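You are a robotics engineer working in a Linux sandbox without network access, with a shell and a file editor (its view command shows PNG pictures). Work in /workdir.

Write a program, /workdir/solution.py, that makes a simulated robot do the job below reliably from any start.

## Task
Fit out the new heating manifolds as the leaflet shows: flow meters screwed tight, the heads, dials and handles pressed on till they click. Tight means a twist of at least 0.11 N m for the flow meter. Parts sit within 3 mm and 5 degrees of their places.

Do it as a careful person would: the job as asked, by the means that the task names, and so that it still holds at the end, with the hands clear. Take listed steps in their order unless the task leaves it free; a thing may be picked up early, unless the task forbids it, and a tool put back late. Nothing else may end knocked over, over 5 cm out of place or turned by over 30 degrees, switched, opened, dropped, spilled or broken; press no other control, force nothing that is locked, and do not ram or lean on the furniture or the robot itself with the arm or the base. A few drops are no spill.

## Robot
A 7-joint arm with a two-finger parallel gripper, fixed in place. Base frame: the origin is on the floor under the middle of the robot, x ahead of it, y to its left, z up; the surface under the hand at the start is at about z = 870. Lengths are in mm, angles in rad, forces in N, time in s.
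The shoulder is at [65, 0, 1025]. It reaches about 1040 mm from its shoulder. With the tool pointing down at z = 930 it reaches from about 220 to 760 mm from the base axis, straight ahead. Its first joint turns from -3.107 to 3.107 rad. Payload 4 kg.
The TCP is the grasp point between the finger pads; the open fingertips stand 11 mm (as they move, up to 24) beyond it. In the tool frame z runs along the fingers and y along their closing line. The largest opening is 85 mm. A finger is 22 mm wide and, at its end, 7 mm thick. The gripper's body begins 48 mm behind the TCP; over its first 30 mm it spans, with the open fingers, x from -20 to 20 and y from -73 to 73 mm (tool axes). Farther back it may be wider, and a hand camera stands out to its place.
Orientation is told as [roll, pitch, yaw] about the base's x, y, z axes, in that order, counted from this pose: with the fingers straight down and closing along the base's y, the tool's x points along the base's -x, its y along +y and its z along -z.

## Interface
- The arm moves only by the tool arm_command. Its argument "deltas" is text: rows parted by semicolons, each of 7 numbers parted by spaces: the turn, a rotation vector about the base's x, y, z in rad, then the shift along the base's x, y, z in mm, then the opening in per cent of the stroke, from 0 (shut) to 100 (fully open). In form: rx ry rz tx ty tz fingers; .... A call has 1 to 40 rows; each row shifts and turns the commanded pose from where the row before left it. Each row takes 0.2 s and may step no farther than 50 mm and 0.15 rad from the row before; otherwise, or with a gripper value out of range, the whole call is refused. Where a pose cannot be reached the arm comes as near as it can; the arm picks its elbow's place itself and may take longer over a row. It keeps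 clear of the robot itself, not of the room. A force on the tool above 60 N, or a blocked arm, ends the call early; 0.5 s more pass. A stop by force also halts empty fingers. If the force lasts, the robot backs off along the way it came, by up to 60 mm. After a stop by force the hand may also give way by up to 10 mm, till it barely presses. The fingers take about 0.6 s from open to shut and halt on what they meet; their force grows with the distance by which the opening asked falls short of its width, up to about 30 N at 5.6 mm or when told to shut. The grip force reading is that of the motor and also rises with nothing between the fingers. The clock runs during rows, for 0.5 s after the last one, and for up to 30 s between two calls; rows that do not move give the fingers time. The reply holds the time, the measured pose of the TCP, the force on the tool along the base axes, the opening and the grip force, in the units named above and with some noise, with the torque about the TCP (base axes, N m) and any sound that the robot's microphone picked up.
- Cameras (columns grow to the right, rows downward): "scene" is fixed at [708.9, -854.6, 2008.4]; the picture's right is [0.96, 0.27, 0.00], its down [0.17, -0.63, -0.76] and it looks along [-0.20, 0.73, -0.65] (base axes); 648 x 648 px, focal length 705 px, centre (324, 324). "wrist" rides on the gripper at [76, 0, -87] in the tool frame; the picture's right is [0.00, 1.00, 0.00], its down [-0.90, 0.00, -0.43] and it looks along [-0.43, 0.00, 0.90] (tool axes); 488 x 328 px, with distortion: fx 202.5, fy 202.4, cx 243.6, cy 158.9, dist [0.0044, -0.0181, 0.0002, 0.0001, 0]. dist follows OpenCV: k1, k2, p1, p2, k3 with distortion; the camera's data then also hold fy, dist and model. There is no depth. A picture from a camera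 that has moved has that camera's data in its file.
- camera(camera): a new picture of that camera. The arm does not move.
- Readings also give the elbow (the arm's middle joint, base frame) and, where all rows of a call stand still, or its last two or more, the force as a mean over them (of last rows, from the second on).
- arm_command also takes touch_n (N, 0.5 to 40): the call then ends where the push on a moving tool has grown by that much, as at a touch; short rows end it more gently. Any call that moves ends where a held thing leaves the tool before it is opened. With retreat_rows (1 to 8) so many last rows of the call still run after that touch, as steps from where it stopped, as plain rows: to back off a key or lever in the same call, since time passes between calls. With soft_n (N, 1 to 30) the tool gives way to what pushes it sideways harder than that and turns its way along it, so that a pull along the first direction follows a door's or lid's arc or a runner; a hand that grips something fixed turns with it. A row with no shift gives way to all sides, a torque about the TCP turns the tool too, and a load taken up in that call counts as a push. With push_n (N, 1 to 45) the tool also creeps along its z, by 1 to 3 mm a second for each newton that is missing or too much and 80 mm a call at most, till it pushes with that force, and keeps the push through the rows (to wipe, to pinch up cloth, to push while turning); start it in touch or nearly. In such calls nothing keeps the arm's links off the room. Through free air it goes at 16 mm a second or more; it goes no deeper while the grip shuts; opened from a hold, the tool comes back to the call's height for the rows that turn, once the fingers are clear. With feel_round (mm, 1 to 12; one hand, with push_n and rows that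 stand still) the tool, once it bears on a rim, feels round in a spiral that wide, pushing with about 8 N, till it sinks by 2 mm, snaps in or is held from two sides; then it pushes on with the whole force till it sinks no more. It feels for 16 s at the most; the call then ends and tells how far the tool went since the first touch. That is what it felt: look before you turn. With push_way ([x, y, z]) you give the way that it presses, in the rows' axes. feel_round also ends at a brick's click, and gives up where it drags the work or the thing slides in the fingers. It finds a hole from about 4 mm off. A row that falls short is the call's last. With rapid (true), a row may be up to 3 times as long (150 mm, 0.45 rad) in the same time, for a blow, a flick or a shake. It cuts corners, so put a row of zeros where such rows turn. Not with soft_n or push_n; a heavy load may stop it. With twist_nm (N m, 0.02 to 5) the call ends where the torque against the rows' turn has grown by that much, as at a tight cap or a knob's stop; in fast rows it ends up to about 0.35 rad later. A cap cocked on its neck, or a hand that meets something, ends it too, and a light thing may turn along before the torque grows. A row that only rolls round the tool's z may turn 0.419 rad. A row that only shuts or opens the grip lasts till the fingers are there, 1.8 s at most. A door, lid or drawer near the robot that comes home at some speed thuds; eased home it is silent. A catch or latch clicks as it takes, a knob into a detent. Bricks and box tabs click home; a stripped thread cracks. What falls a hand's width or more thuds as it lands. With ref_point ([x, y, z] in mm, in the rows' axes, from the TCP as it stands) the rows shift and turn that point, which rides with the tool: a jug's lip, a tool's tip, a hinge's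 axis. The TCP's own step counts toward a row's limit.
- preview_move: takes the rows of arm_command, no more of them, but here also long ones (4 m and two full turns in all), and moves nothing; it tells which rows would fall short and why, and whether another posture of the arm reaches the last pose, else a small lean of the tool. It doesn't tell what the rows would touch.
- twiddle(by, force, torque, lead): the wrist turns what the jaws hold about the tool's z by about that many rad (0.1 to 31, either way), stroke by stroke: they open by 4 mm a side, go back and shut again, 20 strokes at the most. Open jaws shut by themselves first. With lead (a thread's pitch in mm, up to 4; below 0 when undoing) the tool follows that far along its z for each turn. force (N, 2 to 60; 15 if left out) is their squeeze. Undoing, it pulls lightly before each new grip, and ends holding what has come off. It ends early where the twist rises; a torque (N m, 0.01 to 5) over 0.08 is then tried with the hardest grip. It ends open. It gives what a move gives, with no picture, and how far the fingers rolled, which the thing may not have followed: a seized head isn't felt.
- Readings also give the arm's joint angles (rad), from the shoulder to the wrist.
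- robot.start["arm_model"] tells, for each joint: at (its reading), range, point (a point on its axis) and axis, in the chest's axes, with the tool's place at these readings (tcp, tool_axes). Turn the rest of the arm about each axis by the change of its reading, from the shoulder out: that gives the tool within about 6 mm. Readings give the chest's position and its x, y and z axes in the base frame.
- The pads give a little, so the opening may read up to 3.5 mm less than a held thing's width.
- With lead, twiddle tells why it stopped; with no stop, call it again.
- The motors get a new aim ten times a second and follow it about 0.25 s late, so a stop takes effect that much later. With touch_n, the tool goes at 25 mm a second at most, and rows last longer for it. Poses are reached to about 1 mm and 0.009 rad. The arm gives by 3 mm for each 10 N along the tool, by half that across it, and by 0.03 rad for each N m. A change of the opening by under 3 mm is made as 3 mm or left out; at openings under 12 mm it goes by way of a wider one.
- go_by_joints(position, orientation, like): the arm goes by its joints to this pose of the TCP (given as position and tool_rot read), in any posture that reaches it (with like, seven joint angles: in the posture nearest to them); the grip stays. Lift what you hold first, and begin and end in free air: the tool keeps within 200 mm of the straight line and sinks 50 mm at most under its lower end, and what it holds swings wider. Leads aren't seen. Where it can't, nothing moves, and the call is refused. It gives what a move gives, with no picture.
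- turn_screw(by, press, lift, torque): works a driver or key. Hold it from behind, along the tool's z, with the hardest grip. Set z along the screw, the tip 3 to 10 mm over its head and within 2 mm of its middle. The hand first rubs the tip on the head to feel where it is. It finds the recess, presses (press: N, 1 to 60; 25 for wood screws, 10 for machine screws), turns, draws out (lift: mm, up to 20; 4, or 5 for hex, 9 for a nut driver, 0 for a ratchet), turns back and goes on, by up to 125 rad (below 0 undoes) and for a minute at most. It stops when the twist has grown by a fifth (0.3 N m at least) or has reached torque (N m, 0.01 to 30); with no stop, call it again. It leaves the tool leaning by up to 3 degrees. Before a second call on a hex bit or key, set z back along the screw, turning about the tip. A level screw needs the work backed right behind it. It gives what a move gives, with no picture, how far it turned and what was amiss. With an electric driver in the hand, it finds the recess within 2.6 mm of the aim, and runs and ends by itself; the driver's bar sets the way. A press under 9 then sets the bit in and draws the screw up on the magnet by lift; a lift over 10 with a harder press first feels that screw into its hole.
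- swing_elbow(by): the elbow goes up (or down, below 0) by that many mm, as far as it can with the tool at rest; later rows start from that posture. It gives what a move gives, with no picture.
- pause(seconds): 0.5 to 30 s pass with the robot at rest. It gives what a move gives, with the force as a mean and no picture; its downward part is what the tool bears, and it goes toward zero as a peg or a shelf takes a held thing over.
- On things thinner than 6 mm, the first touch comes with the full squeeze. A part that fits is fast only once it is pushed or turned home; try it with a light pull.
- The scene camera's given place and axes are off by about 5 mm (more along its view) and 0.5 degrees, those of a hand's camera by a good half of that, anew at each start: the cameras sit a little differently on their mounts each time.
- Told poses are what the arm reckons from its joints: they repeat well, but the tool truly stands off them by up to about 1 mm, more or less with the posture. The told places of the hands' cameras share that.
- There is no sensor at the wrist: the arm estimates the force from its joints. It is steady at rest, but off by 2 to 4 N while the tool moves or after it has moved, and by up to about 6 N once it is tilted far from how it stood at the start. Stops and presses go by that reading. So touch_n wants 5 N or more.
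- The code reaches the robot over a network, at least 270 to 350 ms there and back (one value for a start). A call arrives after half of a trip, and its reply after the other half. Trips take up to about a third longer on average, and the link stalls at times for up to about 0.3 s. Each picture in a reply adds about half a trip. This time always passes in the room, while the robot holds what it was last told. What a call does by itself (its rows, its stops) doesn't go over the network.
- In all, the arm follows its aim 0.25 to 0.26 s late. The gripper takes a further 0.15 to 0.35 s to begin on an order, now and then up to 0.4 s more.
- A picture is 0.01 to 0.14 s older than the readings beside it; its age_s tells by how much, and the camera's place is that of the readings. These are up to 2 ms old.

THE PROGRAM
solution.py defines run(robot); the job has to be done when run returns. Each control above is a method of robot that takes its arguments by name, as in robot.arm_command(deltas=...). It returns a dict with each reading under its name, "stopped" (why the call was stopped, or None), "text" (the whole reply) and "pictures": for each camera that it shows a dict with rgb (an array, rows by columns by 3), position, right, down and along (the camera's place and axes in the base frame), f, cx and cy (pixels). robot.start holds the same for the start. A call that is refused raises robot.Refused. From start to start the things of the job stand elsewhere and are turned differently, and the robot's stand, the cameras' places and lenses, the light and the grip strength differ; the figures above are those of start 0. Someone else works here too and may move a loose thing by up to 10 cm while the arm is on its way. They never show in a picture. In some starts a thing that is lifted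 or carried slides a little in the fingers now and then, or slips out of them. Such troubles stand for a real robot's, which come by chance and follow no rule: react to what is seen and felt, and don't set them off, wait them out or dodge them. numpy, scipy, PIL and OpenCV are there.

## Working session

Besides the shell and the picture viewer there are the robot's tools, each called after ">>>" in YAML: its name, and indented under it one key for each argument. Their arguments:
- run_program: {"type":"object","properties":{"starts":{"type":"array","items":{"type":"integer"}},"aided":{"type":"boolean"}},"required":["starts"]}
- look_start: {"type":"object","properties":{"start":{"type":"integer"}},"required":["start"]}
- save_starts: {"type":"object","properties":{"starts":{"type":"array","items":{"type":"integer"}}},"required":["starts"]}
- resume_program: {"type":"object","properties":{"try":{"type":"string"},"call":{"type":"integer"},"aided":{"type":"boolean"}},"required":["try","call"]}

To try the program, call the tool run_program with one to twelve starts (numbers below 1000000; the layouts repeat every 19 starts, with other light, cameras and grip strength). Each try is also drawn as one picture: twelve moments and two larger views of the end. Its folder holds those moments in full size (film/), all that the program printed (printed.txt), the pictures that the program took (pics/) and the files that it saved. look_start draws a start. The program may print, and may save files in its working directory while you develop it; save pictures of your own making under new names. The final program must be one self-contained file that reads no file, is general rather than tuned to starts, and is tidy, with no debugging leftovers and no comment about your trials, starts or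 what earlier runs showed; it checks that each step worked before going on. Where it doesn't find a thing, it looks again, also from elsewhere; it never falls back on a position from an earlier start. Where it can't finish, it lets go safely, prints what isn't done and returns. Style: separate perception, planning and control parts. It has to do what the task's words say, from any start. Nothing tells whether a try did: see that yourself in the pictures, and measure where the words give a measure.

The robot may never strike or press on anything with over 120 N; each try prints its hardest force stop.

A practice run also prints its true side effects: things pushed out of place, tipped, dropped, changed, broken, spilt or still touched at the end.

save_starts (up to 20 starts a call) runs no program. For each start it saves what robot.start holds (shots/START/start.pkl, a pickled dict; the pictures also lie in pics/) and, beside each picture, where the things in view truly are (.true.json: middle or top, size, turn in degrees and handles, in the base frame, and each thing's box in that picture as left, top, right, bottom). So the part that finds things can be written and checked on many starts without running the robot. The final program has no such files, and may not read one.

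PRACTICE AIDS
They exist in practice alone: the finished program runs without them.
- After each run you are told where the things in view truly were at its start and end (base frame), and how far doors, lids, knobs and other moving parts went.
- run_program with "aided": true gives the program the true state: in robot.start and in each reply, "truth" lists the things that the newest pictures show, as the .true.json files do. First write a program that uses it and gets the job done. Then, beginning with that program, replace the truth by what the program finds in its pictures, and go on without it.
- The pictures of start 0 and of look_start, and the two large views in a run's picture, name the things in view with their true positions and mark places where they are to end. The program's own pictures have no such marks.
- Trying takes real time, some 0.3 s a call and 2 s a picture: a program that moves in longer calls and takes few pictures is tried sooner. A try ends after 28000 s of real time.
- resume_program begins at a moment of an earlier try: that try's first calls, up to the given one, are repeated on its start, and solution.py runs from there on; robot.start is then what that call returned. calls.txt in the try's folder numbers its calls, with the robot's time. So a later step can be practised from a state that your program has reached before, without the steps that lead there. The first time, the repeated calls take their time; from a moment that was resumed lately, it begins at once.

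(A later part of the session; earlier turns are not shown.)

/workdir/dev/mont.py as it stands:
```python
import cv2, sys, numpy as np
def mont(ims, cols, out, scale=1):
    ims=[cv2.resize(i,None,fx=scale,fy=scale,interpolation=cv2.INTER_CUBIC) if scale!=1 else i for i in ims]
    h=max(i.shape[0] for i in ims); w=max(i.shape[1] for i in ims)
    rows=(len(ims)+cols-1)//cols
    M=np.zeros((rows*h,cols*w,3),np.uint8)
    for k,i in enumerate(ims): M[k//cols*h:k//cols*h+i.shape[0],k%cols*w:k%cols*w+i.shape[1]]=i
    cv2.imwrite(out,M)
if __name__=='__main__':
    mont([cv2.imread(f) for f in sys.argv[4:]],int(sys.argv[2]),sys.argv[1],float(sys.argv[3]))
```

```bash
cd /workdir/dev; cat src/d_site.py; cat L.py; cat tr.sh
```

```text
# =============================================================================
# Perception: the manifolds, the block and the bench
# =============================================================================

def manifold_landmarks():
    """Layers of (colour, height, spots): each spot is (x, y, weight) in the manifold frame."""
    brass = [(x, y, 1) for x, y, _ in FLOW_PORTS + RETURN_PORTS]
    brass += [(x, y - 25, -0.5) for x, y, _ in FLOW_PORTS + RETURN_PORTS]
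    valves = [(x, y, 1) for x in (-BAR, BAR) for y in (35, 55, 75, 95, -278)]
    valves += [(x - 30, y, 0.7) for x, y, _ in FLOW_PORTS]
    valves += [(x, y, -0.7) for x in (-90, 0, 90) for y in (35, 65, 95)]
    valves += [(x, y, -0.7) for x in (-BAR, BAR) for y in (-30, 125, -305)]
    plate = [(x, y, 0.3) for x in (-75, 0, 75) for y in range(-290, 100, 25)]
    plate += [(x, y, -0.3) for x in (-110, 115) for y in range(-290, 100, 25)]
    plate += [(x, y, -0.3) for x in range(-75, 76, 25) for y in (-325, 125)]
    return [('brass', 70, brass), ('brass', 42, valves), ('dark', 12, plate)]


def search_layers(views, layers, middle, span, yaws, cell):
    """Slides a flat pattern over the bench. Returns (score, pose) for each yaw, best first."""
    margin = int(max(norm(np.array(spots)[:, :2]).max() for _, _, spots in layers) / cell) + 2
    half = int(span / cell)
    offsets = np.arange(-half - margin, half + margin + 1) * cell
    grid = np.stack(np.meshgrid(offsets + middle[0], offsets + middle[1]), -1)
    maps = []
    for colour, height, _ in layers:
        points = np.dstack([grid, np.full(grid.shape[:2], BENCH_LEVEL + height)])
        maps.append(cv2.GaussianBlur(mosaic(views, colour, points)[0], (0, 0), 7 / cell))
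    results = []
    for yaw in yaws:
        score, spin = 0, turn(Z, yaw)[:2, :2]
        for image, (_, _, spots) in zip(maps, layers):
            for x, y, weight in spots:
                column, row = np.round(spin @ (x, y) / cell).astype(int) + margin
                score = score + weight * image[row:row + 2 * half + 1, column:column + 2 * half + 1]
        row, column = np.unravel_index(score.argmax(), score.shape)
        place = grid[row + margin, column + margin]
        results.append((score[row, column], pose((*place, BENCH_LEVEL)) @ turn(Z, yaw)))
    return sorted(results, key=lambda result: -result[0])


def spot_manifold(views):
    """Rough poses of the manifolds anywhere within reach, the likeliest first."""
    found = search_layers(views, manifold_landmarks(), (100, 0), 900, circle(90), 6)
    kept = []
    for score, T in found:
        if all(norm(T[:3, 3] - other[:3, 3]) > 60 or T[:3, 0] @ other[:3, 0] < 0.9
               for _, other in kept):
            kept.append((score, T))
    return kept[:4]


def block_landmarks():
    holes = [(x, y, 1) for (x, y, _), _ in HOLES]
    blanks = [(x, y, -0.3) for x in (-46, 0, 46) for y in (0, 30, 60, 95)]
    blanks += [(x, y, -0.3) for x in (-69, -23, 23, 69) for y in (30, 95)]
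    face = [(x, y, 0.3) for x, y, _ in blanks]
    return [('hollow', 26, holes + blanks), ('wood', 26, face)]


# A ring is a centre, the picture layer that shows it, and bands of (from, to, weight) in radius.
PORT_BANDS = ((5.5, 8.3, -1.0), (9.3, 13.5, 1.6), (14.5, 17.0, -0.6))
POCKET_BANDS = ((1.0, 4.2, -1.0), (5.0, 8.7, 1.6), (9.5, 12.0, -0.6))
MANIFOLD_RINGS = ([(port, 'gleam', PORT_BANDS) for port in FLOW_PORTS + RETURN_PORTS]
                  + [(pocket, 'gleam', POCKET_BANDS) for pocket in POCKETS.values()])
BLOCK_RINGS = [(hole, 'light', ((bore / 2 - 2.5, bore / 2, -1.0), (bore / 2, bore / 2 + 2.5, 1.0)))
               for hole, bore in HOLES]


def find_ring(view, centre, layer, bands, reach):
    """Where a level ring shows within `reach` of a point: (point, strength), or None."""
    cell, outer = 0.4, bands[-1][1]
    slope = angle_between(view.eye - centre, Z)
    rim = view.project(centre + heading(circle(12)) * outer)
    if slope > 0.9 or view.scale(centre) < 0.55 or view.read(view.open_sight, rim).min() < 1:
        return None
    size, margin = int(outer / cell) + 1, int(reach / cell) + 1
    steps = np.arange(-size - margin, size + margin + 1) * cell
    grid = np.dstack([*np.meshgrid(steps, steps), np.zeros((len(steps),) * 2)])
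    patch = view.read(view.layer(layer), view.project(centre + grid))
    radius = norm(grid[margin:-margin, margin:-margin])
    kernel = 0
    for low, high, weight in bands:
        band = ramp(radius, low - cell, low + cell) * ramp(radius, high + cell, high - cell)
        kernel = kernel + weight * band / band.sum()
    match = cv2.matchTemplate(patch, kernel.astype(np.float32), cv2.TM_CCORR)
    row, column = np.unravel_index(match.argmax(), match.shape)
    if not (0 < row < 2 * margin and 0 < column < 2 * margin):
        return None
    offset = [column + peak(*match[row, column - 1:column + 2]) - margin,
              row + peak(*match[row - 1:row + 2, column]) - margin, 0]
    return centre + np.array(offset) * cell, match[row, column]


def calibrate(views, places, ring_sets):
    """Fits the places of things with rings on them, and the seat of the hand's camera.

    Returns the places, the camera's correction and how many rings each thing agrees with.
    """
    def unpack(x):
        moves = [nudged(T, np.r_[step[:3], 0, 0, step[3] / 200])
                 for T, step in zip(places, x[6:].reshape(-1, 4))]
        return moves, pose(x[:3], rotation_by(x[3:6] / 200))

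    def misses(x):
        moves, correction = unpack(x)
        return np.concatenate([
            (view.project(apply(moves[k], centres), view.told @ correction) - pixels) * trust
            for view, k, centres, pixels, trust in sightings])

    def residuals(x):
        return np.r_[misses(x).ravel(), x[:6] / 20, x[8::4] / 3]

    x = np.zeros(6 + 4 * len(places))
    for reach, spread in ((11, 2.0), (5, 0.7), (2.5, 0.4)):
        moves, correction = unpack(x)
        sightings = []
        for view, (k, rings) in itertools.product(views, enumerate(ring_sets)):
            view.correct(correction)
            found = [(ring[0], find_ring(view, apply(moves[k], ring[0]), *ring[1:], reach))
                     for ring in rings]
            found = [(centre, view.project(hit[0])) for centre, hit in found if hit and hit[1] > 0.3]
            if found:
                trust = 1.0 if rings[0][1] == 'light' else 0.6
                sightings.append((view, k, *map(np.array, zip(*found)), trust))
        if not sightings:
            return places, np.eye(4), [0] * len(places)
        x = least_squares(residuals, x, loss='cauchy', f_scale=spread).x
    moves, correction = unpack(x)
    for view in views:
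        view.correct(correction)
    owners = np.concatenate([[k] * len(centres) for _, k, centres, _, _ in sightings])
    return moves, correction, np.bincount(owners[norm(misses(x)) < 0.7], minlength=len(places))


def find_bench(views, manifold):
    """The bench's frame, from its front edge, which runs roughly along the manifolds."""
    edge = [(side * x, y, side) for x in (3, 8) for side in (-1, 1) for y in range(-600, 601, 20)]
    yaws = yaw_of(manifold) + np.linspace(-0.06, 0.06, 25)
    middle = apply(manifold, PLATE.pose[:3, 3])
    bench = search_layers(views, [('wood', 0, edge)], middle - 140 * manifold[:3, 0], 50, yaws, 2)[0][1]
    return bench @ pose(apply(inverse(bench), middle) * Y)


def bench_grid(bench, cell):
    """Points all over the stretch of the bench that the arm can reach."""
    x, y = np.meshgrid(np.arange(0, BENCH_DEPTH + 20, cell), np.arange(-740, 741, cell))
    return apply(bench, np.dstack([x, y, 0 * x]))


def find_clutter(views, site):
    """Posts that stand for foreign things. A dark patch too wide for a tool is taken for a mat."""
    cell = 4.0
    grid = bench_grid(site.bench, cell)
    dark = np.uint8(mosaic(views, 'dark', grid)[0] > 0.42)
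    for operation, size in ((cv2.MORPH_CLOSE, 13), (cv2.MORPH_OPEN, 9)):
        dark = cv2.morphologyEx(dark, operation, cv2.getStructuringElement(cv2.MORPH_ELLIPSE, (size, size)))
    labels, count = ndimage.label(dark)
    posts = []
    for patch in (grid[labels == label] for label in range(1, count + 1)):
        middle = patch.mean(0)
        if 2200 < len(patch) * cell ** 2 < 12000 and clearance(site.fixtures(), middle, 200.0) > 150:
            width = 2 * norm(patch - middle).max()
            posts.append(post(width, BENCH_LEVEL, BENCH_LEVEL + 75, 'any', middle[:2]))
    return posts


def find_bare(views, site):
    """Spots on the bench with nothing but wood, or loose parts, round them."""
    cell = 10.0
    grid = bench_grid(site.bench, cell)
    bare = (mosaic(views, 'wood', grid)[0] > 0.5) | (clearance(site.part_solids(), grid) < 30)
    bare = ndimage.uniform_filter(bare.astype(float), 11, mode='constant') > 0.85
    return grid[::2, 7::2][bare[::2, 7::2]]


class Site:
    """Where everything on the bench is, as far as it is known."""

    def __init__(self):
        self.manifold = self.bench = self.block = None
        self.clutter = []
        self.parts, self.seats = [], []
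        self.bare = np.zeros((0, 3))

    def place(self, manifold):
        """Notes where the manifolds are; until it is measured, the bench is guessed from that."""
        self.manifold, self.seats = manifold, seats_on(manifold)
        self.bench = manifold @ pose(PLATE.pose[:3, 3] * Y - 130 * X)

    @property
    def loose(self):
        return [part for part in self.parts if not part.fitted]

    def wanted(self):
        """The kinds of which some are still to be fitted."""
        return [kind for kind, count in STOCK.items()
                if sum(part.fitted and part.kind is kind for part in self.parts) < count]

    def missing(self):
        """The kinds of which some are not accounted for."""
        return [kind for kind, count in STOCK.items()
                if sum(part.kind is kind for part in self.parts) < count]

    def fill(self, seat, part):
        seat.part, part.pose, part.fitted = part, seat.pose, True

    def vacate(self, seat):
        seat.part.fitted = False
        seat.part = None

    def furniture(self):
        return moved([BENCH_TOP, DRAWERS] + KNOB_ROWS, self.bench)

    def fixtures(self):
        block = [] if self.block is None else [BLOCK.moved(self.block)]
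        return moved(MANIFOLD, self.manifold) + block + self.clutter

    def part_solids(self, without=()):
        return [solid for part in self.parts if part not in without for solid in part.solids]

    def obstacles(self, without=()):
        return self.furniture() + self.fixtures() + self.part_solids(without)

    def scenery(self, without=()):
        """What a camera sees; the rows of knobs are mostly gaps, so they hide nothing."""
        return moved([BENCH_TOP, DRAWERS], self.bench) + self.fixtures() + self.part_solids(without)

    def skyline(self):
        """Few and plain solids that cover everything."""
        top = max([80.0] + [apply(part.pose, part.kind.hull)[:, 2].max() - BENCH_LEVEL
                            for part in self.parts if part.fitted])
        return (moved([BENCH_TOP, box((BENCH_DEPTH, 900), (-2000, 2000), (0, 900)),
                       box((-20, 900), (-2000, 2000), (0, 80))], self.bench)
                + [box((-66, 66), (-262, 96), (0, top)).moved(self.manifold)])

    def floor(self, points):
        """The height of the bench, the plate or the block under each point."""
        level = np.full(points.shape[:-1], BENCH_LEVEL)
        for slab in (PLATE.moved(self.manifold), BLOCK.moved(self.block)):
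            local = np.abs(slab.local(points))
            over = (local[..., 0] < slab.half[0]) & (local[..., 1] < slab.half[1])
            level = np.where(over, slab.pose[2, 3] + slab.half[2], level)
        return level

    def rest(self, kind, spots, yaws, tilt):
        """Poses in which a part rests at this tilt with its middle over these spots."""
        leaning = turn(X, tilt) @ pose(-kind.pivot)
        height = self.floor(spots) - apply(leaning, kind.hull)[:, 2].min()
        return pose(spots * (1, 1, 0) + Z * height[..., None]) @ turn(Z, yaws) @ leaning

    def holes(self, kind):
        """Poses in which a part stands in a hole of the block, each with the play it has there."""
        return [(self.block @ pose(hole - Z * kind.shoulder), bore - kind.shank)
                for hole, bore in HOLES if bore > kind.shank]

    def stands(self, kind):
        """Poses in which a part stands in a hole, or loosely on a seat."""
        perches = [seat.perch for seat in self.seats if seat.kind is kind and seat.vacant]
        return [stand for stand, _ in self.holes(kind)] + perches

    def standing(self, part):
        return part.tilt < 0.25 and any(norm((part.pose - T)[:3, 3]) < 7 for T in self.stands(part.kind))
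from data import *
import os,time
K={k.name:k for k in STOCK}
def run_dir(tag):
    tag=str(tag)
    if '_' in tag:
        a,b=tag.split('_'); return f'/workdir/runs/{int(a):03d}_start{b}'
    return sorted(glob.glob(f'/workdir/runs/*_start{tag}'))[-1]
def stream(tag):
    f=open(run_dir(tag)+'/log.pkl','rb'); out=[]
    while True:
        try: out.append(pickle.load(f))
        except Exception: return out
def site_of(d):
    s=Site(); s.manifold,s.bench,s.block,s.bare=d['M'],d['bench'],d['block'],d['bare']
    s.clutter=[Solid(p,h,True,'any') for p,h in d['clutter']]
    s.parts=[Part(K[n],T,m,f) for n,T,m,f in d['parts']]; s.seats=seats_on(s.manifold)
    for seat,i in zip(s.seats,d.get('seats',[])): seat.part=None if i is None else s.parts[i]
    return s
class Log:
    def __init__(s,tag):
        s.items=stream(tag); s.start=s.items[0][2]; s.pics={}; s.calls={}; s.sites=[]; s.inhand=[]; n=0; last=s.start; s.correction=np.eye(4)
        for name,kw,r in s.items[1:]:
            if name=='site': s.sites.append((n,kw,r)); s.correction=r['correction']; continue
            if name=='inhand': s.inhand.append((n,kw,r)); continue
            n+=1; s.calls[n]=(name,kw,r)
            if isinstance(r,str): continue
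            if 'grip_width' in r: last=r
            if name=='camera' and kw['camera']=='wrist': s.pics[n]=(r['pictures']['wrist'],tool_of(last),min(85,max(0,last['grip_width'])))
    def view(s,n): return View(*s.pics[n],s.correction)
    def site(s,n): return site_of([r for m,kw,r in s.sites if m<=n][-1])
    def show(s,a,b):
        M=inverse(s.sites[0][2]['M'])
        for n in range(a,b+1):
            name,kw,r=s.calls[n]
            k={x:y for x,y in kw.items() if x not in('deltas','like','position','orientation','push_way')}
            if isinstance(r,str) or name=='camera': print(n,name,r if isinstance(r,str) else ''); continue
            T=M@tool_of(r); extra={x:y for x,y in r.items() if y and x not in ('time','position','tool_rot','ft_force','torque','grip_width','finger_force','joint angles','elbow','chest position','chest axes','text','pictures','mean force','truth')}
            print(n,name[:6],k,T[:3,3].round(1),'z',T[:3,2].round(2),'F',r['ft_force'],'w',r['grip_width'],str(extra)[:150])
#!/bin/bash
# usage: tr.sh dir [width]
cut -c1-${2:-150} $1/trace.txt | grep -B1 "TROUBLE\|MOVED\|FELT\|ROUND\|SEARCH\|PUT\|REPLAN\|False\|NONE\|DRAG\|THUMB\|CRASH\|END" | grep -v "^--"
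```

```bash
cd /workdir/dev; cat src/e_parts.py; cat q3.py; cat data.py
```

```text
# =============================================================================
# Perception: the parts
# =============================================================================

LOOKALIKES = {'red': ('red', 'any'), 'white': ('white', 'steel', 'any'),
              'blue': ('blue', 'any'), 'brass': ('brass', 'any')}


class Evidence:
    """What a picture says for or against each paint, apart from what known things explain."""

    def __init__(self, view, known):
        self.view = view
        self.votes = (2 * np.moveaxis(view.paints, -1, 0) - 1).astype(np.float16)
        white = PAINTS.index('white')
        self.votes[white] = np.maximum(self.votes[white], LOOKS['shade'](*view.tints()) - 1)
        self.depth = np.where(view.open_sight > 0, np.float32(np.inf), np.float32(0))
        self.explain(known, 'any')

    def explain(self, solids, elsewhere=''):
        depth, number = self.view.render(solids)
        self.depth = np.minimum(self.depth, depth)
        colours = [solid.colour for solid in solids] + [elsewhere]
        for votes, paint in zip(self.votes, PAINTS):
            alike = np.uint8([colour in LOOKALIKES[paint] for colour in colours])[number]
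            alike = cv2.dilate(alike, np.ones((3, 3), np.uint8)) > 0
            votes[alike] = np.minimum(votes[alike], 0)

    def cells(self, pixels):
        columns, rows = np.moveaxis(np.rint(pixels).astype(int), -1, 0)
        return np.clip(rows, 0, self.depth.shape[0] - 1), np.clip(columns, 0, self.depth.shape[1] - 1)

    def depth_at(self, pixels):
        return self.depth[self.cells(pixels)]

    def sample(self, points, paints):
        """The votes at these points, and whether the points are in sight."""
        rows, columns = self.cells(self.view.project(points))
        in_sight = self.depth[rows, columns] > norm(points - self.view.eye) - 2
        return self.votes[paints, rows, columns].astype(float), in_sight

    def worth(self, point):
        """How much this picture counts for what lies round a point."""
        pixel = self.view.project(point)
        inside = np.all((pixel > -10) & (pixel < np.add(self.view.lens.size[::-1], 10)))
        return inside * min(self.view.scale(point), 1.2) ** 2 * unit(self.view.eye - point)[2]


def weigh(kind, poses, evidence):
    """For each pose: the area that the pictures bear out, the area in sight and the whole area.

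    `evidence` holds pairs of a weight and a picture's evidence. What a part hides of
    itself is allowed for only where a single pose is weighed.
    """
    points, normals, paints = kind.patches
    places = apply(poses, points)
    sums = 0
    for weight, picture in evidence:
        toward = unit(apply(inverse(poses), picture.view.eye) - kind.pivot)
        areas = weight * np.maximum(toward @ normals.T, 0)
        if len(poses) == 1:
            areas *= ~hidden(kind.solids, apply(inverse(poses[0]), picture.view.eye), points)
        votes, in_sight = picture.sample(places, paints)
        sums = sums + np.stack([areas * in_sight * votes, areas * in_sight, areas]).sum(-1)
    return sums


def best_pictures(evidence, point, count=4):
    """The pictures that show a place best, with weights that add up to one."""
    around = point + np.vstack([heading(circle(6)) * 14, Z * 8])
    worths = np.array([picture.worth(point) * picture.sample(around, 0)[1].mean()
                       for picture in evidence])
    order = [i for i in np.argsort(-worths)[:count] if worths[i] > max(0.05, 0.15 * worths.max())]
    return [(worths[i] / worths[order].sum(), evidence[i]) for i in order]


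def buried(kind, poses, solids):
    """For each pose, the share of the part that would be inside these solids."""
    return np.mean(clearance(solids, apply(poses, kind.skin[::5]), 1.0) < -2.5, -1)


def guess_poses(kinds, seed, pictures, site):
    """The likeliest kinds and rough poses of a part near a seed."""
    random = np.random.default_rng(0)
    fixtures = [solid for solid in site.fixtures() if solid.distance(seed) < 50]

    def rank(kind, tilt, states):
        poses = site.rest(kind, seed + states * (1, 1, 0), states[:, 2], np.radians(tilt))
        gain, seen, _ = weigh(kind, poses, pictures)
        gain -= 0.05 * seen * (tilt != kind.tilts[0]) + 800 * buried(kind, poses, fixtures)
        order = np.argsort(-gain)
        return gain[order[0]], kind, poses[order[0]], tilt, states[order]

    guesses = []
    for kind in kinds:
        size = max(solid.half[0] for solid in kind.solids)
        for tilt in kind.tilts:
            plain = kind.round and tilt % 180 == 0
            rings = ((0.3, 6), (0.6, 12), (0.9, 12)) if plain else ((0.55, 6),)
            offsets = np.vstack([np.zeros(3)] + [heading(circle(n)) * r * size for r, n in rings])
            guesses.append(rank(kind, tilt, np.vstack([offsets + Z * yaw
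                                                       for yaw in circle(1 if plain else 12)])))
    for spread in (1.0, 0.8, 0.6, 0.4, 0.25):
        best = max(guess[0] for guess in guesses)
        guesses = [guess for guess in guesses if guess[0] >= best - spread * (0.6 * abs(best) + 100)]
        for i, (_, kind, _, tilt, states) in enumerate(guesses):
            elite = states[:int(6 * spread) + 1]
            noise = random.normal(size=(36, 3)) * spread * (4.5, 4.5, 0.2)
            guesses[i] = rank(kind, tilt, np.vstack([elite, elite[np.arange(36) % len(elite)] + noise]))
    guesses = [guess[:3] for guess in guesses]
    guesses += [(weigh(kind, T[None], pictures)[0, 0], kind, T) for kind in kinds
                for T in site.stands(kind) if norm((T[:3, 3] - seed)[:2]) < 30]
    guesses.sort(key=lambda guess: -guess[0])
    return [(kind, T) for gain, kind, T in guesses[:3] if gain > max(0.55 * guesses[0][0], 10)]


def seeds(evidence, site):
    """Places on the bench with paint that nothing known explains, as (paints, point)."""
    cell = 4.0
    grid = bench_grid(site.bench, cell)
    grid[..., 2] = site.floor(grid) + 20
    total, count = 0, 0.05
    for picture in evidence:
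        votes, in_sight = picture.sample(grid, np.arange(len(PAINTS))[:, None, None])
        weight = in_sight * picture.view.scale(grid) ** 2 * unit(picture.view.eye - grid)[..., 2] ** 4
        total, count = total + weight * np.maximum(votes, 0), count + weight
    shares = ndimage.gaussian_filter(total / count, (0, 6 / cell, 6 / cell))
    nearby = ndimage.maximum_filter(shares, (1, 9, 9)) > 0.12
    shares[PAINTS.index('brass')] *= 0.45
    share = shares.max(0)
    peaks = np.argwhere((share == ndimage.maximum_filter(share, 5)) & (share > 0.1))
    for row, column in sorted(peaks, key=lambda cell: -share[tuple(cell)]):
        yield set(itertools.compress(PAINTS, nearby[:, row, column])), grid[row, column]


def trace_edges(kind, T, picture, reach):
    """Searches a picture for the edges of a part within `reach` pixels of where they should be.

    Returns points in the part's frame, the normals in the picture, where along them
    the edges are, how clear each is (0 to 1), and which way along them is outward.
    """
    view, solids = picture.view, moved(kind.solids, T)
    spacing = max(1.5, 2.0 / view.scale(T[:3, 3]))
    points, tangents, insets = map(np.vstack, zip(*[solid.edges(view.eye, spacing) for solid in solids]))
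    pixels = view.project(points)
    normals = unit(view.project(points + 0.1 * tangents) - pixels)[:, ::-1] * (1, -1)
    distances = norm(points - view.eye)
    keep = cast(solids, view.eye, unit(points - view.eye))[0] > distances - 0.3
    for side in (-2, 2):
        keep &= picture.depth_at(pixels + side * normals) > distances - 4
    paints = np.array([PAINTS.index(s.colour) if s.colour in PAINTS else -1 for s in solids] + [-1])
    before, after = (paints[cast(solids, view.eye, view.rays(pixels + side * normals))[1]]
                     for side in (-0.5, 0.5))
    keep &= before != after
    points, normals, before, after = (a[keep] for a in (points + insets, normals, before, after))
    pixels = view.project(points)

    steps = np.arange(-reach - 2, reach + 2.1, 0.5)
    lines = pixels[:, None] + steps[:, None] * normals[:, None]
    rgb, shares = view.read(view.smooth, lines), view.read(view.paints, lines)
    shares = np.concatenate([shares, np.zeros_like(shares[..., :1])], -1)
    each = np.arange(len(points))
    fall = shares[each, :, before] - shares[each, :, after]
    fall = (fall[:, :-6] + fall[:, 1:-5] - fall[:, 5:-1] - fall[:, 6:]) / 2
    change = norm(rgb[:, 4:-2] - rgb[:, 2:-4]) / (norm(rgb[:, 3:-3]) + 30)
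    steps = steps[3:-3]
    response = change * np.clip(fall + 0.1, 0, 0.7) * np.exp(-0.7 * (steps / reach) ** 2)
    best = response[:, 1:-1].argmax(1) + 1
    found = steps[best] + 0.5 * peak(*(change[each, best + i] for i in (-1, 0, 1)))
    return (apply(inverse(T), points), normals, np.sum(pixels * normals, 1) + found,
            ramp(response[each, best], 0.005, 0.04), 1.0 * (after < 0) - (before < 0))


def fit_outline(kind, T, pictures, leeway, axes=np.eye(3), reaches=(4, 3, 2, 1.5)):
    """Fits a part's pose to its edges. Returns the pose and the share of edges that agree.

    `leeway` is how far the pose may be off, along and about the given axes. A seventh
    unknown is by how many pixels blur and glare make the part look swollen.
    """
    stiffness = block_diag(axes, axes, 1).T / np.r_[leeway, 0.25][:, None]
    prior = stiffness.T @ stiffness
    probes = np.vstack([np.zeros(6), np.diag([0.1] * 3 + [0.003] * 3)])
    step, agreed = np.zeros(7), 0.0
    for reach in reaches:
        poses = nudged(T, step[:6] + probes, kind.pivot)
        traces = []
        for picture in pictures:
            points, normals, places, *rest = trace_edges(kind, poses[0], picture, reach)
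            traces.append((places - np.sum(picture.view.project(apply(poses, points)) * normals, -1), *rest))
        misses, clearness, outward = map(np.hstack, zip(*traces))
        if len(clearness) < 12:
            return T, 0.0
        slopes = np.vstack([(misses[0] - misses[1:]) / np.diag(probes[1:])[:, None], outward]).T
        miss, change = misses[0] - step[6] * outward, np.zeros(7)
        for _ in range(5):
            left = miss - slopes @ change
            weighted = slopes.T * 0.5 * clearness / (1 + (left / (0.35 * reach)) ** 2)
            change = np.linalg.solve(weighted @ slopes + prior, weighted @ miss - prior @ step)
        step += change
        agreed = np.mean(clearness * (np.abs(left) < 1))
    return nudged(T, step[:6], kind.pivot), agreed


def fit_resting(kind, T, evidence, site):
    """Refines the pose of a part that rests on something. Also tells how many edges agree."""
    pictures = [picture for _, picture in best_pictures(evidence, apply(T, kind.pivot))]
    if not pictures:
        return T, 0.0
    rise, lean = (2.5, 0.07) if len(pictures) > 1 else (1.0, 0.03)
    T, agreed = fit_outline(kind, T, pictures, (8, 8, rise, lean, lean, 0.3))
    middle = apply(T, kind.pivot)
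    tilt = min(np.radians(kind.tilts), key=lambda tilt: abs(tilt - angle_between(T[:3, 2], Z)))
    level = np.cross(Z, T[:3, 2])
    yaw = np.arctan2(level[1], level[0]) if kind.round and norm(level) > 0.3 else yaw_of(T)
    props = [solid for solid in site.fixtures() if solid.distance(middle) < 45]
    propped = clearance(props, apply(T, kind.hull) + 4 * Z, 10.0).min() < 3.5
    for plain in [*site.stands(kind), site.rest(kind, middle, yaw, tilt)]:
        if norm(apply(plain, kind.pivot) - middle) < 7 and angle_between(plain[:3, 2], T[:3, 2]) < 0.22:
            plain, plainly = fit_outline(kind, plain, pictures, (8, 8, 0.15, 0.002, 0.002, 0.3),
                                         reaches=(3, 2, 1.5))
            if plainly > (0.9 if propped else 0.8) * agreed:
                return plain, plainly
    return T, agreed


def appraise(part, evidence):
    """The area that the pictures bear out, its share of what is in sight, and the share in sight."""
    pictures = best_pictures(evidence, part.middle)
    if not pictures:
        return 0.0, 0.0, 0.0
    gain, seen, whole = weigh(part.kind, part.pose[None], pictures)[:, 0]
    return gain, gain / (seen + 0.05 * whole), seen / whole


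def convincing(merit, share):
    """Whether edges and paint together show that a part is there."""
    return merit > 0.36 and share > min(0.05, 0.55 - merit)


def has_room(part, site, taken):
    """Whether a part can be where it seems to be, beside what is known and the solids just found."""
    others = site.part_solids() + taken
    if site.standing(part):
        return clearance(taken + [solid for other in site.loose for solid in other.solids], part.middle) > 1
    return (buried(part.kind, part.pose, site.fixtures()) < 0.08
            and buried(part.kind, part.pose, others) < 0.2 and clearance(others, part.middle) > 1)


def spot_parts(evidence, site, hints=()):
    """Parts that show in the pictures and are not known yet. Hints are parts seen there before."""
    found = []
    perched = [Part(seat.kind, seat.perch) for seat in site.seats
               if seat.vacant and seat.kind in site.missing()]
    hints = [*hints, *[part for part in perched if appraise(part, evidence)[1] > -0.1]]
    for paints, seed in [*seeds(evidence, site), *[(set(hint.kind.signs), hint.middle) for hint in hints]]:
        pictures = best_pictures(evidence, seed)
        taken = [solid for part in found for solid in part.solids]
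        kinds = [kind for kind in site.wanted() if paints & set(kind.signs)]
        if not pictures or not kinds or clearance(taken, seed) < 6:
            continue
        guesses = guess_poses(kinds, seed, pictures, site)
        guesses += [(hint.kind, hint.pose) for hint in hints
                    if hint.kind in kinds and clearance(hint.solids, seed) < 10]
        options = []
        for kind, T in guesses:
            part = Part(kind, *fit_resting(kind, T, evidence, site))
            gain, share, in_sight = appraise(part, evidence)
            if convincing(part.merit, share) and in_sight > 0.3 and has_room(part, site, taken):
                options.append(((gain + 20) * part.merit ** 2, part))
        if options:
            found.append(max(options, key=lambda option: option[0])[1])
            for picture in evidence:
                picture.explain(found[-1].solids)
    return found


def review(views, site, subject=None):
    """Brings the loose parts of the site, and above all the subject, in line with new pictures."""
    loose = site.loose
    evidence = [Evidence(view, site.scenery(loose)) for view in views]
    doubted = []
    for part in loose:
        others = site.part_solids([part])
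        clear = [picture for picture in evidence if picture.worth(part.middle) > 0.1
                 and hidden(others, picture.view.eye, apply(part.pose, part.kind.hull)).mean() < 0.3]
        if clear:
            _, share, in_sight = appraise(part, clear)
            close = part is subject or max(picture.worth(part.middle) for picture in clear) > 1
            if in_sight > 0.6 and (close or share < -0.2):
                doubted.append(part)
    site.parts = [part for part in site.parts if part not in doubted]
    for picture in evidence:
        picture.explain([solid for part in site.loose for solid in part.solids])
    for part in spot_parts(evidence, site, doubted):
        same = [old for old in doubted if old.kind is part.kind and norm(old.middle - part.middle) < 25]
        if same:
            same[0].pose, same[0].merit, part = part.pose, part.merit, same[0]
            doubted.remove(part)
        site.parts.append(part)


def track(part, views, site):
    """A part's pose refined in new pictures: None if it is not there, unchanged if it is hidden."""
    kind, evidence = part.kind, [Evidence(view, site.scenery([part])) for view in views]
    if appraise(part, evidence[-1:])[2] < 0.3:
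        return part.pose
    for chosen in (evidence[-1:], evidence):
        seen = Part(kind, *fit_resting(kind, part.pose, chosen, site))
        if not convincing(seen.merit + 0.06, appraise(seen, chosen)[1]) or norm(seen.middle - part.middle) > 6:
            return None
    swing = np.cross(part.pose[:3, 2], seen.pose[:3, 2]) if kind.round else turn_between(part.pose, seen.pose)
    return nudged(part.pose, np.r_[seen.middle - part.middle, swing], kind.pivot)


def fit_in_hand(kind, T, view, site):
    """The pose of a held part, and its merit. The given one stands unless the part has plainly moved."""
    picture, axes = Evidence(view, site.scenery()), view.tool[:3, :3]
    unmoved = fit_outline(kind, T, [picture], (1, 0.4, 0.8, 0.01, 0.03, 0.01), axes, (3, 2, 1.5))[1]
    slides = np.arange(-10, 11, 2.0)
    steps = np.array([np.r_[axes @ (x, 0, z), axes[:, 1] * angle] for x in slides for z in slides
                      for angle in np.arange(-0.75, 0.76, 0.15)])
    poses = nudged(T, steps, kind.pivot)
    gains, _, wholes = weigh(kind, poses, [(1.0, picture)])
    guess = poses[np.argmax(gains / wholes - norm(steps * (1, 1, 1, 20, 20, 20)) / 150)]
    fits = [fit_outline(kind, start, [picture], (2, 0.5, 4, 0.02, 0.1, 0.02), axes, (5, 3, 2, 1.5))
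            for start in (T, guess)]
    seen, merit = max(fits, key=lambda fit: fit[1])
    pixels = norm(view.project(apply(seen, kind.hull)) - view.project(apply(T, kind.hull))).mean()
    return (seen, merit) if merit > max(unmoved + 0.15, 0.45) and pixels > 3 else (T, unmoved)


def seated(seat, views, site):
    """Whether a part is home on its seat, as far as the pictures tell."""
    kind, others = seat.kind, [other.part for other in (seat, seat.base) if other]
    evidence = [Evidence(view, site.scenery(others)) for view in views]
    pictures = [picture for _, picture in best_pictures(evidence, apply(seat.pose, kind.pivot) + Z * 12)]
    if not pictures or appraise(seat.part, evidence)[2] < 0.5:
        return True
    fits = [fit_outline(kind, T, pictures, (0.4, 0.4, 3, 0.01, 0.01, 0.03), reaches=(3, 2, 1.5))
            for T in (seat.pose, seat.perch)]
    T, merit = max(fits, key=lambda fit: fit[1])
    return merit > 0.4 and (T - seat.pose)[2, 3] < 4
from L import *
import glob
np.set_printoptions(suppress=True,linewidth=150)
rows=[]
for d in sorted(glob.glob('/workdir/runs/01[2-9]_start*')):
    tag=d.split('/')[-1].replace('start','').lstrip('0')
    try: L=Log(tag)
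    except Exception as e: continue
    kin=Kinematics(L.start); prev=np.array(L.start['joint angles'])
    for n,(name,kw,r) in L.calls.items():
        if name=='go_by_joints':
            q=np.array(kw['like']); T,P,A=kin.forward(q)
            pts=apply(T,hand_points(85,True)[0])
            up=np.linspace(P[1],P[3],12); 
            d_up=norm(pts[:,None]-up).min(); d_col=clearance([kin.column],pts,500.).min()
            bad=isinstance(r,str)
            rows.append((bad,d_up,d_col,q[1],q[2],q[3],q[5]))
            if bad: print(tag,n,r[:50],q.round(2),'from',prev.round(2),'%.0f %.0f'%(d_up,d_col))
            elif np.abs(np.array(r['joint angles'])-q).max()>0.35: print('  off',tag,n,q.round(2),np.round(r['joint angles'],2))
        if not isinstance(r,str) and 'joint angles' in r: prev=np.array(r['joint angles'])
R=np.array(rows); ok=R[R[:,0]==0]
print(len(ok)); print(np.percentile(ok[:,1:],[0,1,5,50,95,99,100],axis=0).round(2))
import pickle,glob,json,sys,numpy as np
sys.path.insert(0,'/workdir/dev')
from sol import *
from mont import mont
def log(s):
    d={0:'009'}.get(s,'010' if s<10 else '011')
    return pickle.load(open(f'/workdir/runs/{d}_start{s}/log.pkl','rb'))
def tool_of(r): return pose(r['position'],Rotation.from_euler('xyz',r['tool_rot']).as_matrix()@FINGERS_DOWN)
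def views_of(L):
    out=[];op=85
    for name,kw,r in L:
        if isinstance(r,str): continue
        if 'grip_width' in r: op=min(85,max(0,r['grip_width'])); tool=tool_of(r)
        if name=='camera' and kw['camera']=='wrist': out.append(View(r['pictures']['wrist'],tool,op))
    return out
def survey(s):
    L=log(s); return View(L[0][2]['pictures']['scene']),views_of(L),L[0][2]
def truth(s):
    out={}
    for f in glob.glob(f'/workdir/shots/{s}/pics/*.true.json'):
        j=json.load(open(f))
        for t in (j if isinstance(j,list) else j['things']): out[str(t.get('name'))+str(t.get('centre'))]=t
    return list(out.values())
def overlay(v,solids,at,h=40,s=5,extra=()):
    c=v.project(at); A=np.array([[s,0,s*(h-c[0])],[0,s,s*(h-c[1])]])
    im=cv2.warpAffine(np.ascontiguousarray(v.rgb[...,::-1]),A,(2*h*s,2*h*s),flags=cv2.INTER_CUBIC)
    im=np.uint8(np.clip(im*(150/max(np.percentile(im,90),60))*1.2,0,255))
    for ss,col in ((solids,(0,255,0)),(extra,(255,0,255))):
        if not ss: continue
        P,_,I=map(np.vstack,zip(*[x.edges(v.eye,1.5) for x in ss])); P=(P+I)[cast(ss,v.eye,unit(P-v.eye))[0]>norm(P-v.eye)-.3]
        for u in (v.project(P)-c+h)*s: cv2.circle(im,(int(round(u[0])),int(round(u[1]))),0,col,2)
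    return im
```

```bash
cd /workdir/dev; export OMP_NUM_THREADS=1; python q3.py 2>&1 | tail -60 | cut -c1-220
```

```text
17_0 1551 refused it found no way there; nothing moved [ 1.91  0.44 -0.01  1.57  0.47  1.37  0.57] from [ 1.67  0.52 -0.02  1.33  0.14  1.54  0.67] 290 292
17_0 1552 refused it found no way there; nothing moved [1.94 0.48 0.   1.46 0.46 1.44 0.7 ] from [ 1.67  0.52 -0.02  1.33  0.14  1.54  0.67] 290 312
17_0 1553 refused it found no way there; nothing moved [1.94 0.48 0.   1.46 0.46 1.44 0.7 ] from [ 1.67  0.52 -0.02  1.33  0.14  1.54  0.67] 290 312
17_0 1554 refused it found no way there; nothing moved [1.94 0.48 0.   1.46 0.46 1.44 0.7 ] from [ 1.67  0.52 -0.02  1.33  0.14  1.54  0.67] 290 312
17_0 1555 refused it found no way there; nothing moved [2.14 0.5  0.   1.58 0.81 1.21 1.72] from [ 1.67  0.52 -0.02  1.33  0.14  1.54  0.67] 303 332
17_0 1556 refused it found no way there; nothing moved [ 1.9   0.51 -0.01  1.45  0.48  1.38  1.2 ] from [ 1.67  0.52 -0.02  1.33  0.14  1.54  0.67] 297 329
17_0 1557 refused it found no way there; nothing moved [ 1.78  0.51 -0.02  1.39  0.31  1.46  0.93] from [ 1.67  0.52 -0.02  1.33  0.14  1.54  0.67] 290 317
17_0 1558 refused it found no way there; nothing moved [2.1  0.6  0.   1.38 0.62 1.61 0.54] from [ 1.67  0.52 -0.02  1.33  0.14  1.54  0.67] 280 319
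17_0 1559 refused it found no way there; nothing moved [2.1  0.6  0.   1.38 0.62 1.61 0.54] from [ 1.67  0.52 -0.02  1.33  0.14  1.54  0.67] 280 319
17_0 1560 refused it found no way there; nothing moved [ 1.88  0.56 -0.01  1.35  0.38  1.57  0.6 ] from [ 1.67  0.52 -0.02  1.33  0.14  1.54  0.67] 282 313
17_0 1562 refused it found no way there; nothing moved [ 1.97  0.58  0.12  1.33  0.39  1.51 -0.1 ] from [ 1.67  0.52 -0.02  1.33  0.14  1.54  0.67] 286 354
17_0 1563 refused it found no way there; nothing moved [1.81 0.59 0.09 1.24 0.2  1.58 0.15] from [ 1.67  0.52 -0.02  1.33  0.14  1.54  0.67] 282 359
17_0 1564 refused it found no way there; nothing moved [1.76 0.55 0.03 1.27 0.21 1.57 0.32] from [ 1.67  0.52 -0.02  1.33  0.14  1.54  0.67] 284 350
17_0 1567 refused it found no way there; nothing moved [1.93 0.32 0.   1.71 0.56 1.12 0.92] from [ 1.67  0.52 -0.02  1.33  0.14  1.54  0.67] 297 303
17_0 1568 refused it found no way there; nothing moved [1.93 0.32 0.   1.71 0.56 1.12 0.92] from [ 1.67  0.52 -0.02  1.33  0.14  1.54  0.67] 297 303
17_0 1569 refused it found no way there; nothing moved [ 1.8   0.42 -0.01  1.52  0.35  1.33  0.79] from [ 1.67  0.52 -0.02  1.33  0.14  1.54  0.67] 295 307
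17_0 1570 refused it found no way there; nothing moved [2.15 0.36 0.   1.82 0.81 1.21 0.47] from [ 1.67  0.52 -0.02  1.33  0.14  1.54  0.67] 281 284
17_0 1571 refused it found no way there; nothing moved [ 1.91  0.44 -0.01  1.57  0.47  1.37  0.57] from [ 1.67  0.52 -0.02  1.33  0.14  1.54  0.67] 290 292
17_0 1572 refused it found no way there; nothing moved [ 1.91  0.44 -0.01  1.57  0.47  1.37  0.57] from [ 1.67  0.52 -0.02  1.33  0.14  1.54  0.67] 290 292
17_0 1573 refused it found no way there; nothing moved [1.94 0.48 0.   1.46 0.46 1.44 0.7 ] from [ 1.67  0.52 -0.02  1.33  0.14  1.54  0.67] 290 312
17_0 1574 refused it found no way there; nothing moved [1.94 0.48 0.   1.46 0.46 1.44 0.7 ] from [ 1.67  0.52 -0.02  1.33  0.14  1.54  0.67] 290 312
17_0 1575 refused it found no way there; nothing moved [1.94 0.48 0.   1.46 0.46 1.44 0.7 ] from [ 1.67  0.52 -0.02  1.33  0.14  1.54  0.67] 290 312
17_0 1576 refused it found no way there; nothing moved [1.91 0.52 0.   1.37 0.48 1.44 1.13] from [ 1.67  0.52 -0.02  1.33  0.14  1.54  0.67] 292 339
17_0 1577 refused it found no way there; nothing moved [1.91 0.52 0.   1.37 0.48 1.44 1.13] from [ 1.67  0.52 -0.02  1.33  0.14  1.54  0.67] 292 339
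17_0 1578 refused it found no way there; nothing moved [ 1.79  0.52 -0.01  1.35  0.31  1.49  0.9 ] from [ 1.67  0.52 -0.02  1.33  0.14  1.54  0.67] 287 322
17_0 1579 refused it found no way there; nothing moved [2.1  0.6  0.   1.38 0.62 1.61 0.54] from [ 1.67  0.52 -0.02  1.33  0.14  1.54  0.67] 280 319
17_0 1580 refused it found no way there; nothing moved [2.1  0.6  0.   1.38 0.62 1.61 0.54] from [ 1.67  0.52 -0.02  1.33  0.14  1.54  0.67] 280 319
17_0 1581 refused it found no way there; nothing moved [ 1.88  0.56 -0.01  1.35  0.38  1.57  0.6 ] from [ 1.67  0.52 -0.02  1.33  0.14  1.54  0.67] 282 313
17_0 1583 refused it found no way there; nothing moved [ 1.93  0.6   0.15  1.25  0.22  1.6  -0.14] from [ 1.67  0.52 -0.02  1.33  0.14  1.54  0.67] 281 356
17_0 1584 refused it found no way there; nothing moved [1.81 0.57 0.07 1.3  0.19 1.6  0.17] from [ 1.67  0.52 -0.02  1.33  0.14  1.54  0.67] 280 336
17_0 1585 refused it found no way there; nothing moved [1.79 0.54 0.03 1.3  0.19 1.6  0.35] from [ 1.67  0.52 -0.02  1.33  0.14  1.54  0.67] 282 332
17_0 1588 refused it found no way there; nothing moved [1.93 0.32 0.   1.71 0.56 1.12 0.92] from [ 1.67  0.52 -0.02  1.33  0.14  1.54  0.67] 297 303
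17_0 1589 refused it found no way there; nothing moved [1.93 0.32 0.   1.71 0.56 1.12 0.92] from [ 1.67  0.52 -0.02  1.33  0.14  1.54  0.67] 297 303
17_0 1590 refused it found no way there; nothing moved [ 1.8   0.42 -0.01  1.52  0.35  1.33  0.79] from [ 1.67  0.52 -0.02  1.33  0.14  1.54  0.67] 295 307
17_0 1591 refused it found no way there; nothing moved [2.15 0.36 0.   1.82 0.81 1.21 0.47] from [ 1.67  0.52 -0.02  1.33  0.14  1.54  0.67] 281 284
17_0 1592 refused it found no way there; nothing moved [ 1.91  0.44 -0.01  1.57  0.47  1.37  0.57] from [ 1.67  0.52 -0.02  1.33  0.14  1.54  0.67] 290 292
17_0 1593 refused it found no way there; nothing moved [ 1.91  0.44 -0.01  1.57  0.47  1.37  0.57] from [ 1.67  0.52 -0.02  1.33  0.14  1.54  0.67] 290 292
17_0 1594 refused it found no way there; nothing moved [1.94 0.48 0.   1.46 0.46 1.44 0.7 ] from [ 1.67  0.52 -0.02  1.33  0.14  1.54  0.67] 290 312
17_0 1595 refused it found no way there; nothing moved [1.94 0.48 0.   1.46 0.46 1.44 0.7 ] from [ 1.67  0.52 -0.02  1.33  0.14  1.54  0.67] 290 312
17_0 1596 refused it found no way there; nothing moved [1.94 0.48 0.   1.46 0.46 1.44 0.7 ] from [ 1.67  0.52 -0.02  1.33  0.14  1.54  0.67] 290 312
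17_0 1597 refused it found no way there; nothing moved [1.91 0.52 0.   1.37 0.48 1.44 1.13] from [ 1.67  0.52 -0.02  1.33  0.14  1.54  0.67] 292 339
17_0 1598 refused it found no way there; nothing moved [1.91 0.52 0.   1.37 0.48 1.44 1.13] from [ 1.67  0.52 -0.02  1.33  0.14  1.54  0.67] 292 339
17_0 1599 refused it found no way there; nothing moved [ 1.79  0.52 -0.01  1.35  0.31  1.49  0.9 ] from [ 1.67  0.52 -0.02  1.33  0.14  1.54  0.67] 287 322
17_0 1600 refused it found no way there; nothing moved [2.1  0.6  0.   1.38 0.62 1.61 0.54] from [ 1.67  0.52 -0.02  1.33  0.14  1.54  0.67] 280 319
17_0 1601 refused it found no way there; nothing moved [2.1  0.6  0.   1.38 0.62 1.61 0.54] from [ 1.67  0.52 -0.02  1.33  0.14  1.54  0.67] 280 319
17_0 1602 refused it found no way there; nothing moved [ 1.88  0.56 -0.01  1.35  0.38  1.57  0.6 ] from [ 1.67  0.52 -0.02  1.33  0.14  1.54  0.67] 282 313
17_0 1604 refused it found no way there; nothing moved [ 1.91  0.61  0.15  1.25  0.27  1.64 -0.15] from [ 1.67  0.52 -0.02  1.33  0.14  1.54  0.67] 278 350
17_0 1605 refused it found no way there; nothing moved [1.81 0.57 0.06 1.27 0.21 1.57 0.19] from [ 1.67  0.52 -0.02  1.33  0.14  1.54  0.67] 283 352
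17_0 1606 refused it found no way there; nothing moved [1.76 0.57 0.05 1.28 0.16 1.6  0.35] from [ 1.67  0.52 -0.02  1.33  0.14  1.54  0.67] 282 341
17_10 3 refused it found no way there; nothing moved [-0.7  -0.2  -0.8   1.8  -0.14  1.29  1.05] from [-0.59  0.11 -0.97  1.57  0.13  1.45  1.8 ] 256 180
17_10 5 refused it found no way there; nothing moved [-0.73 -0.31 -0.73  1.88 -0.23  1.23  0.8 ] from [-0.66 -0.1  -0.86  1.72 -0.05  1.34  1.3 ] 251 176
17_10 6 refused it found no way there; nothing moved [-0.71 -0.24 -0.77  1.83 -0.17  1.27  0.97] from [-0.66 -0.1  -0.86  1.72 -0.05  1.34  1.3 ] 259 184
4221
[[128.98  43.01  -0.56  -1.7    0.17   0.41]
 [194.83 131.02  -0.21  -0.52   0.5    0.73]
 [237.61 193.5    0.01  -0.14   0.72   0.94]
 [289.46 364.37   0.5    0.     1.33   1.38]
 [315.59 497.81   0.9    0.16   1.89   1.78]
 [327.65 500.     1.01   0.41   2.11   1.94]
 [354.9  500.     1.24   1.48   2.36   1.97]]
```

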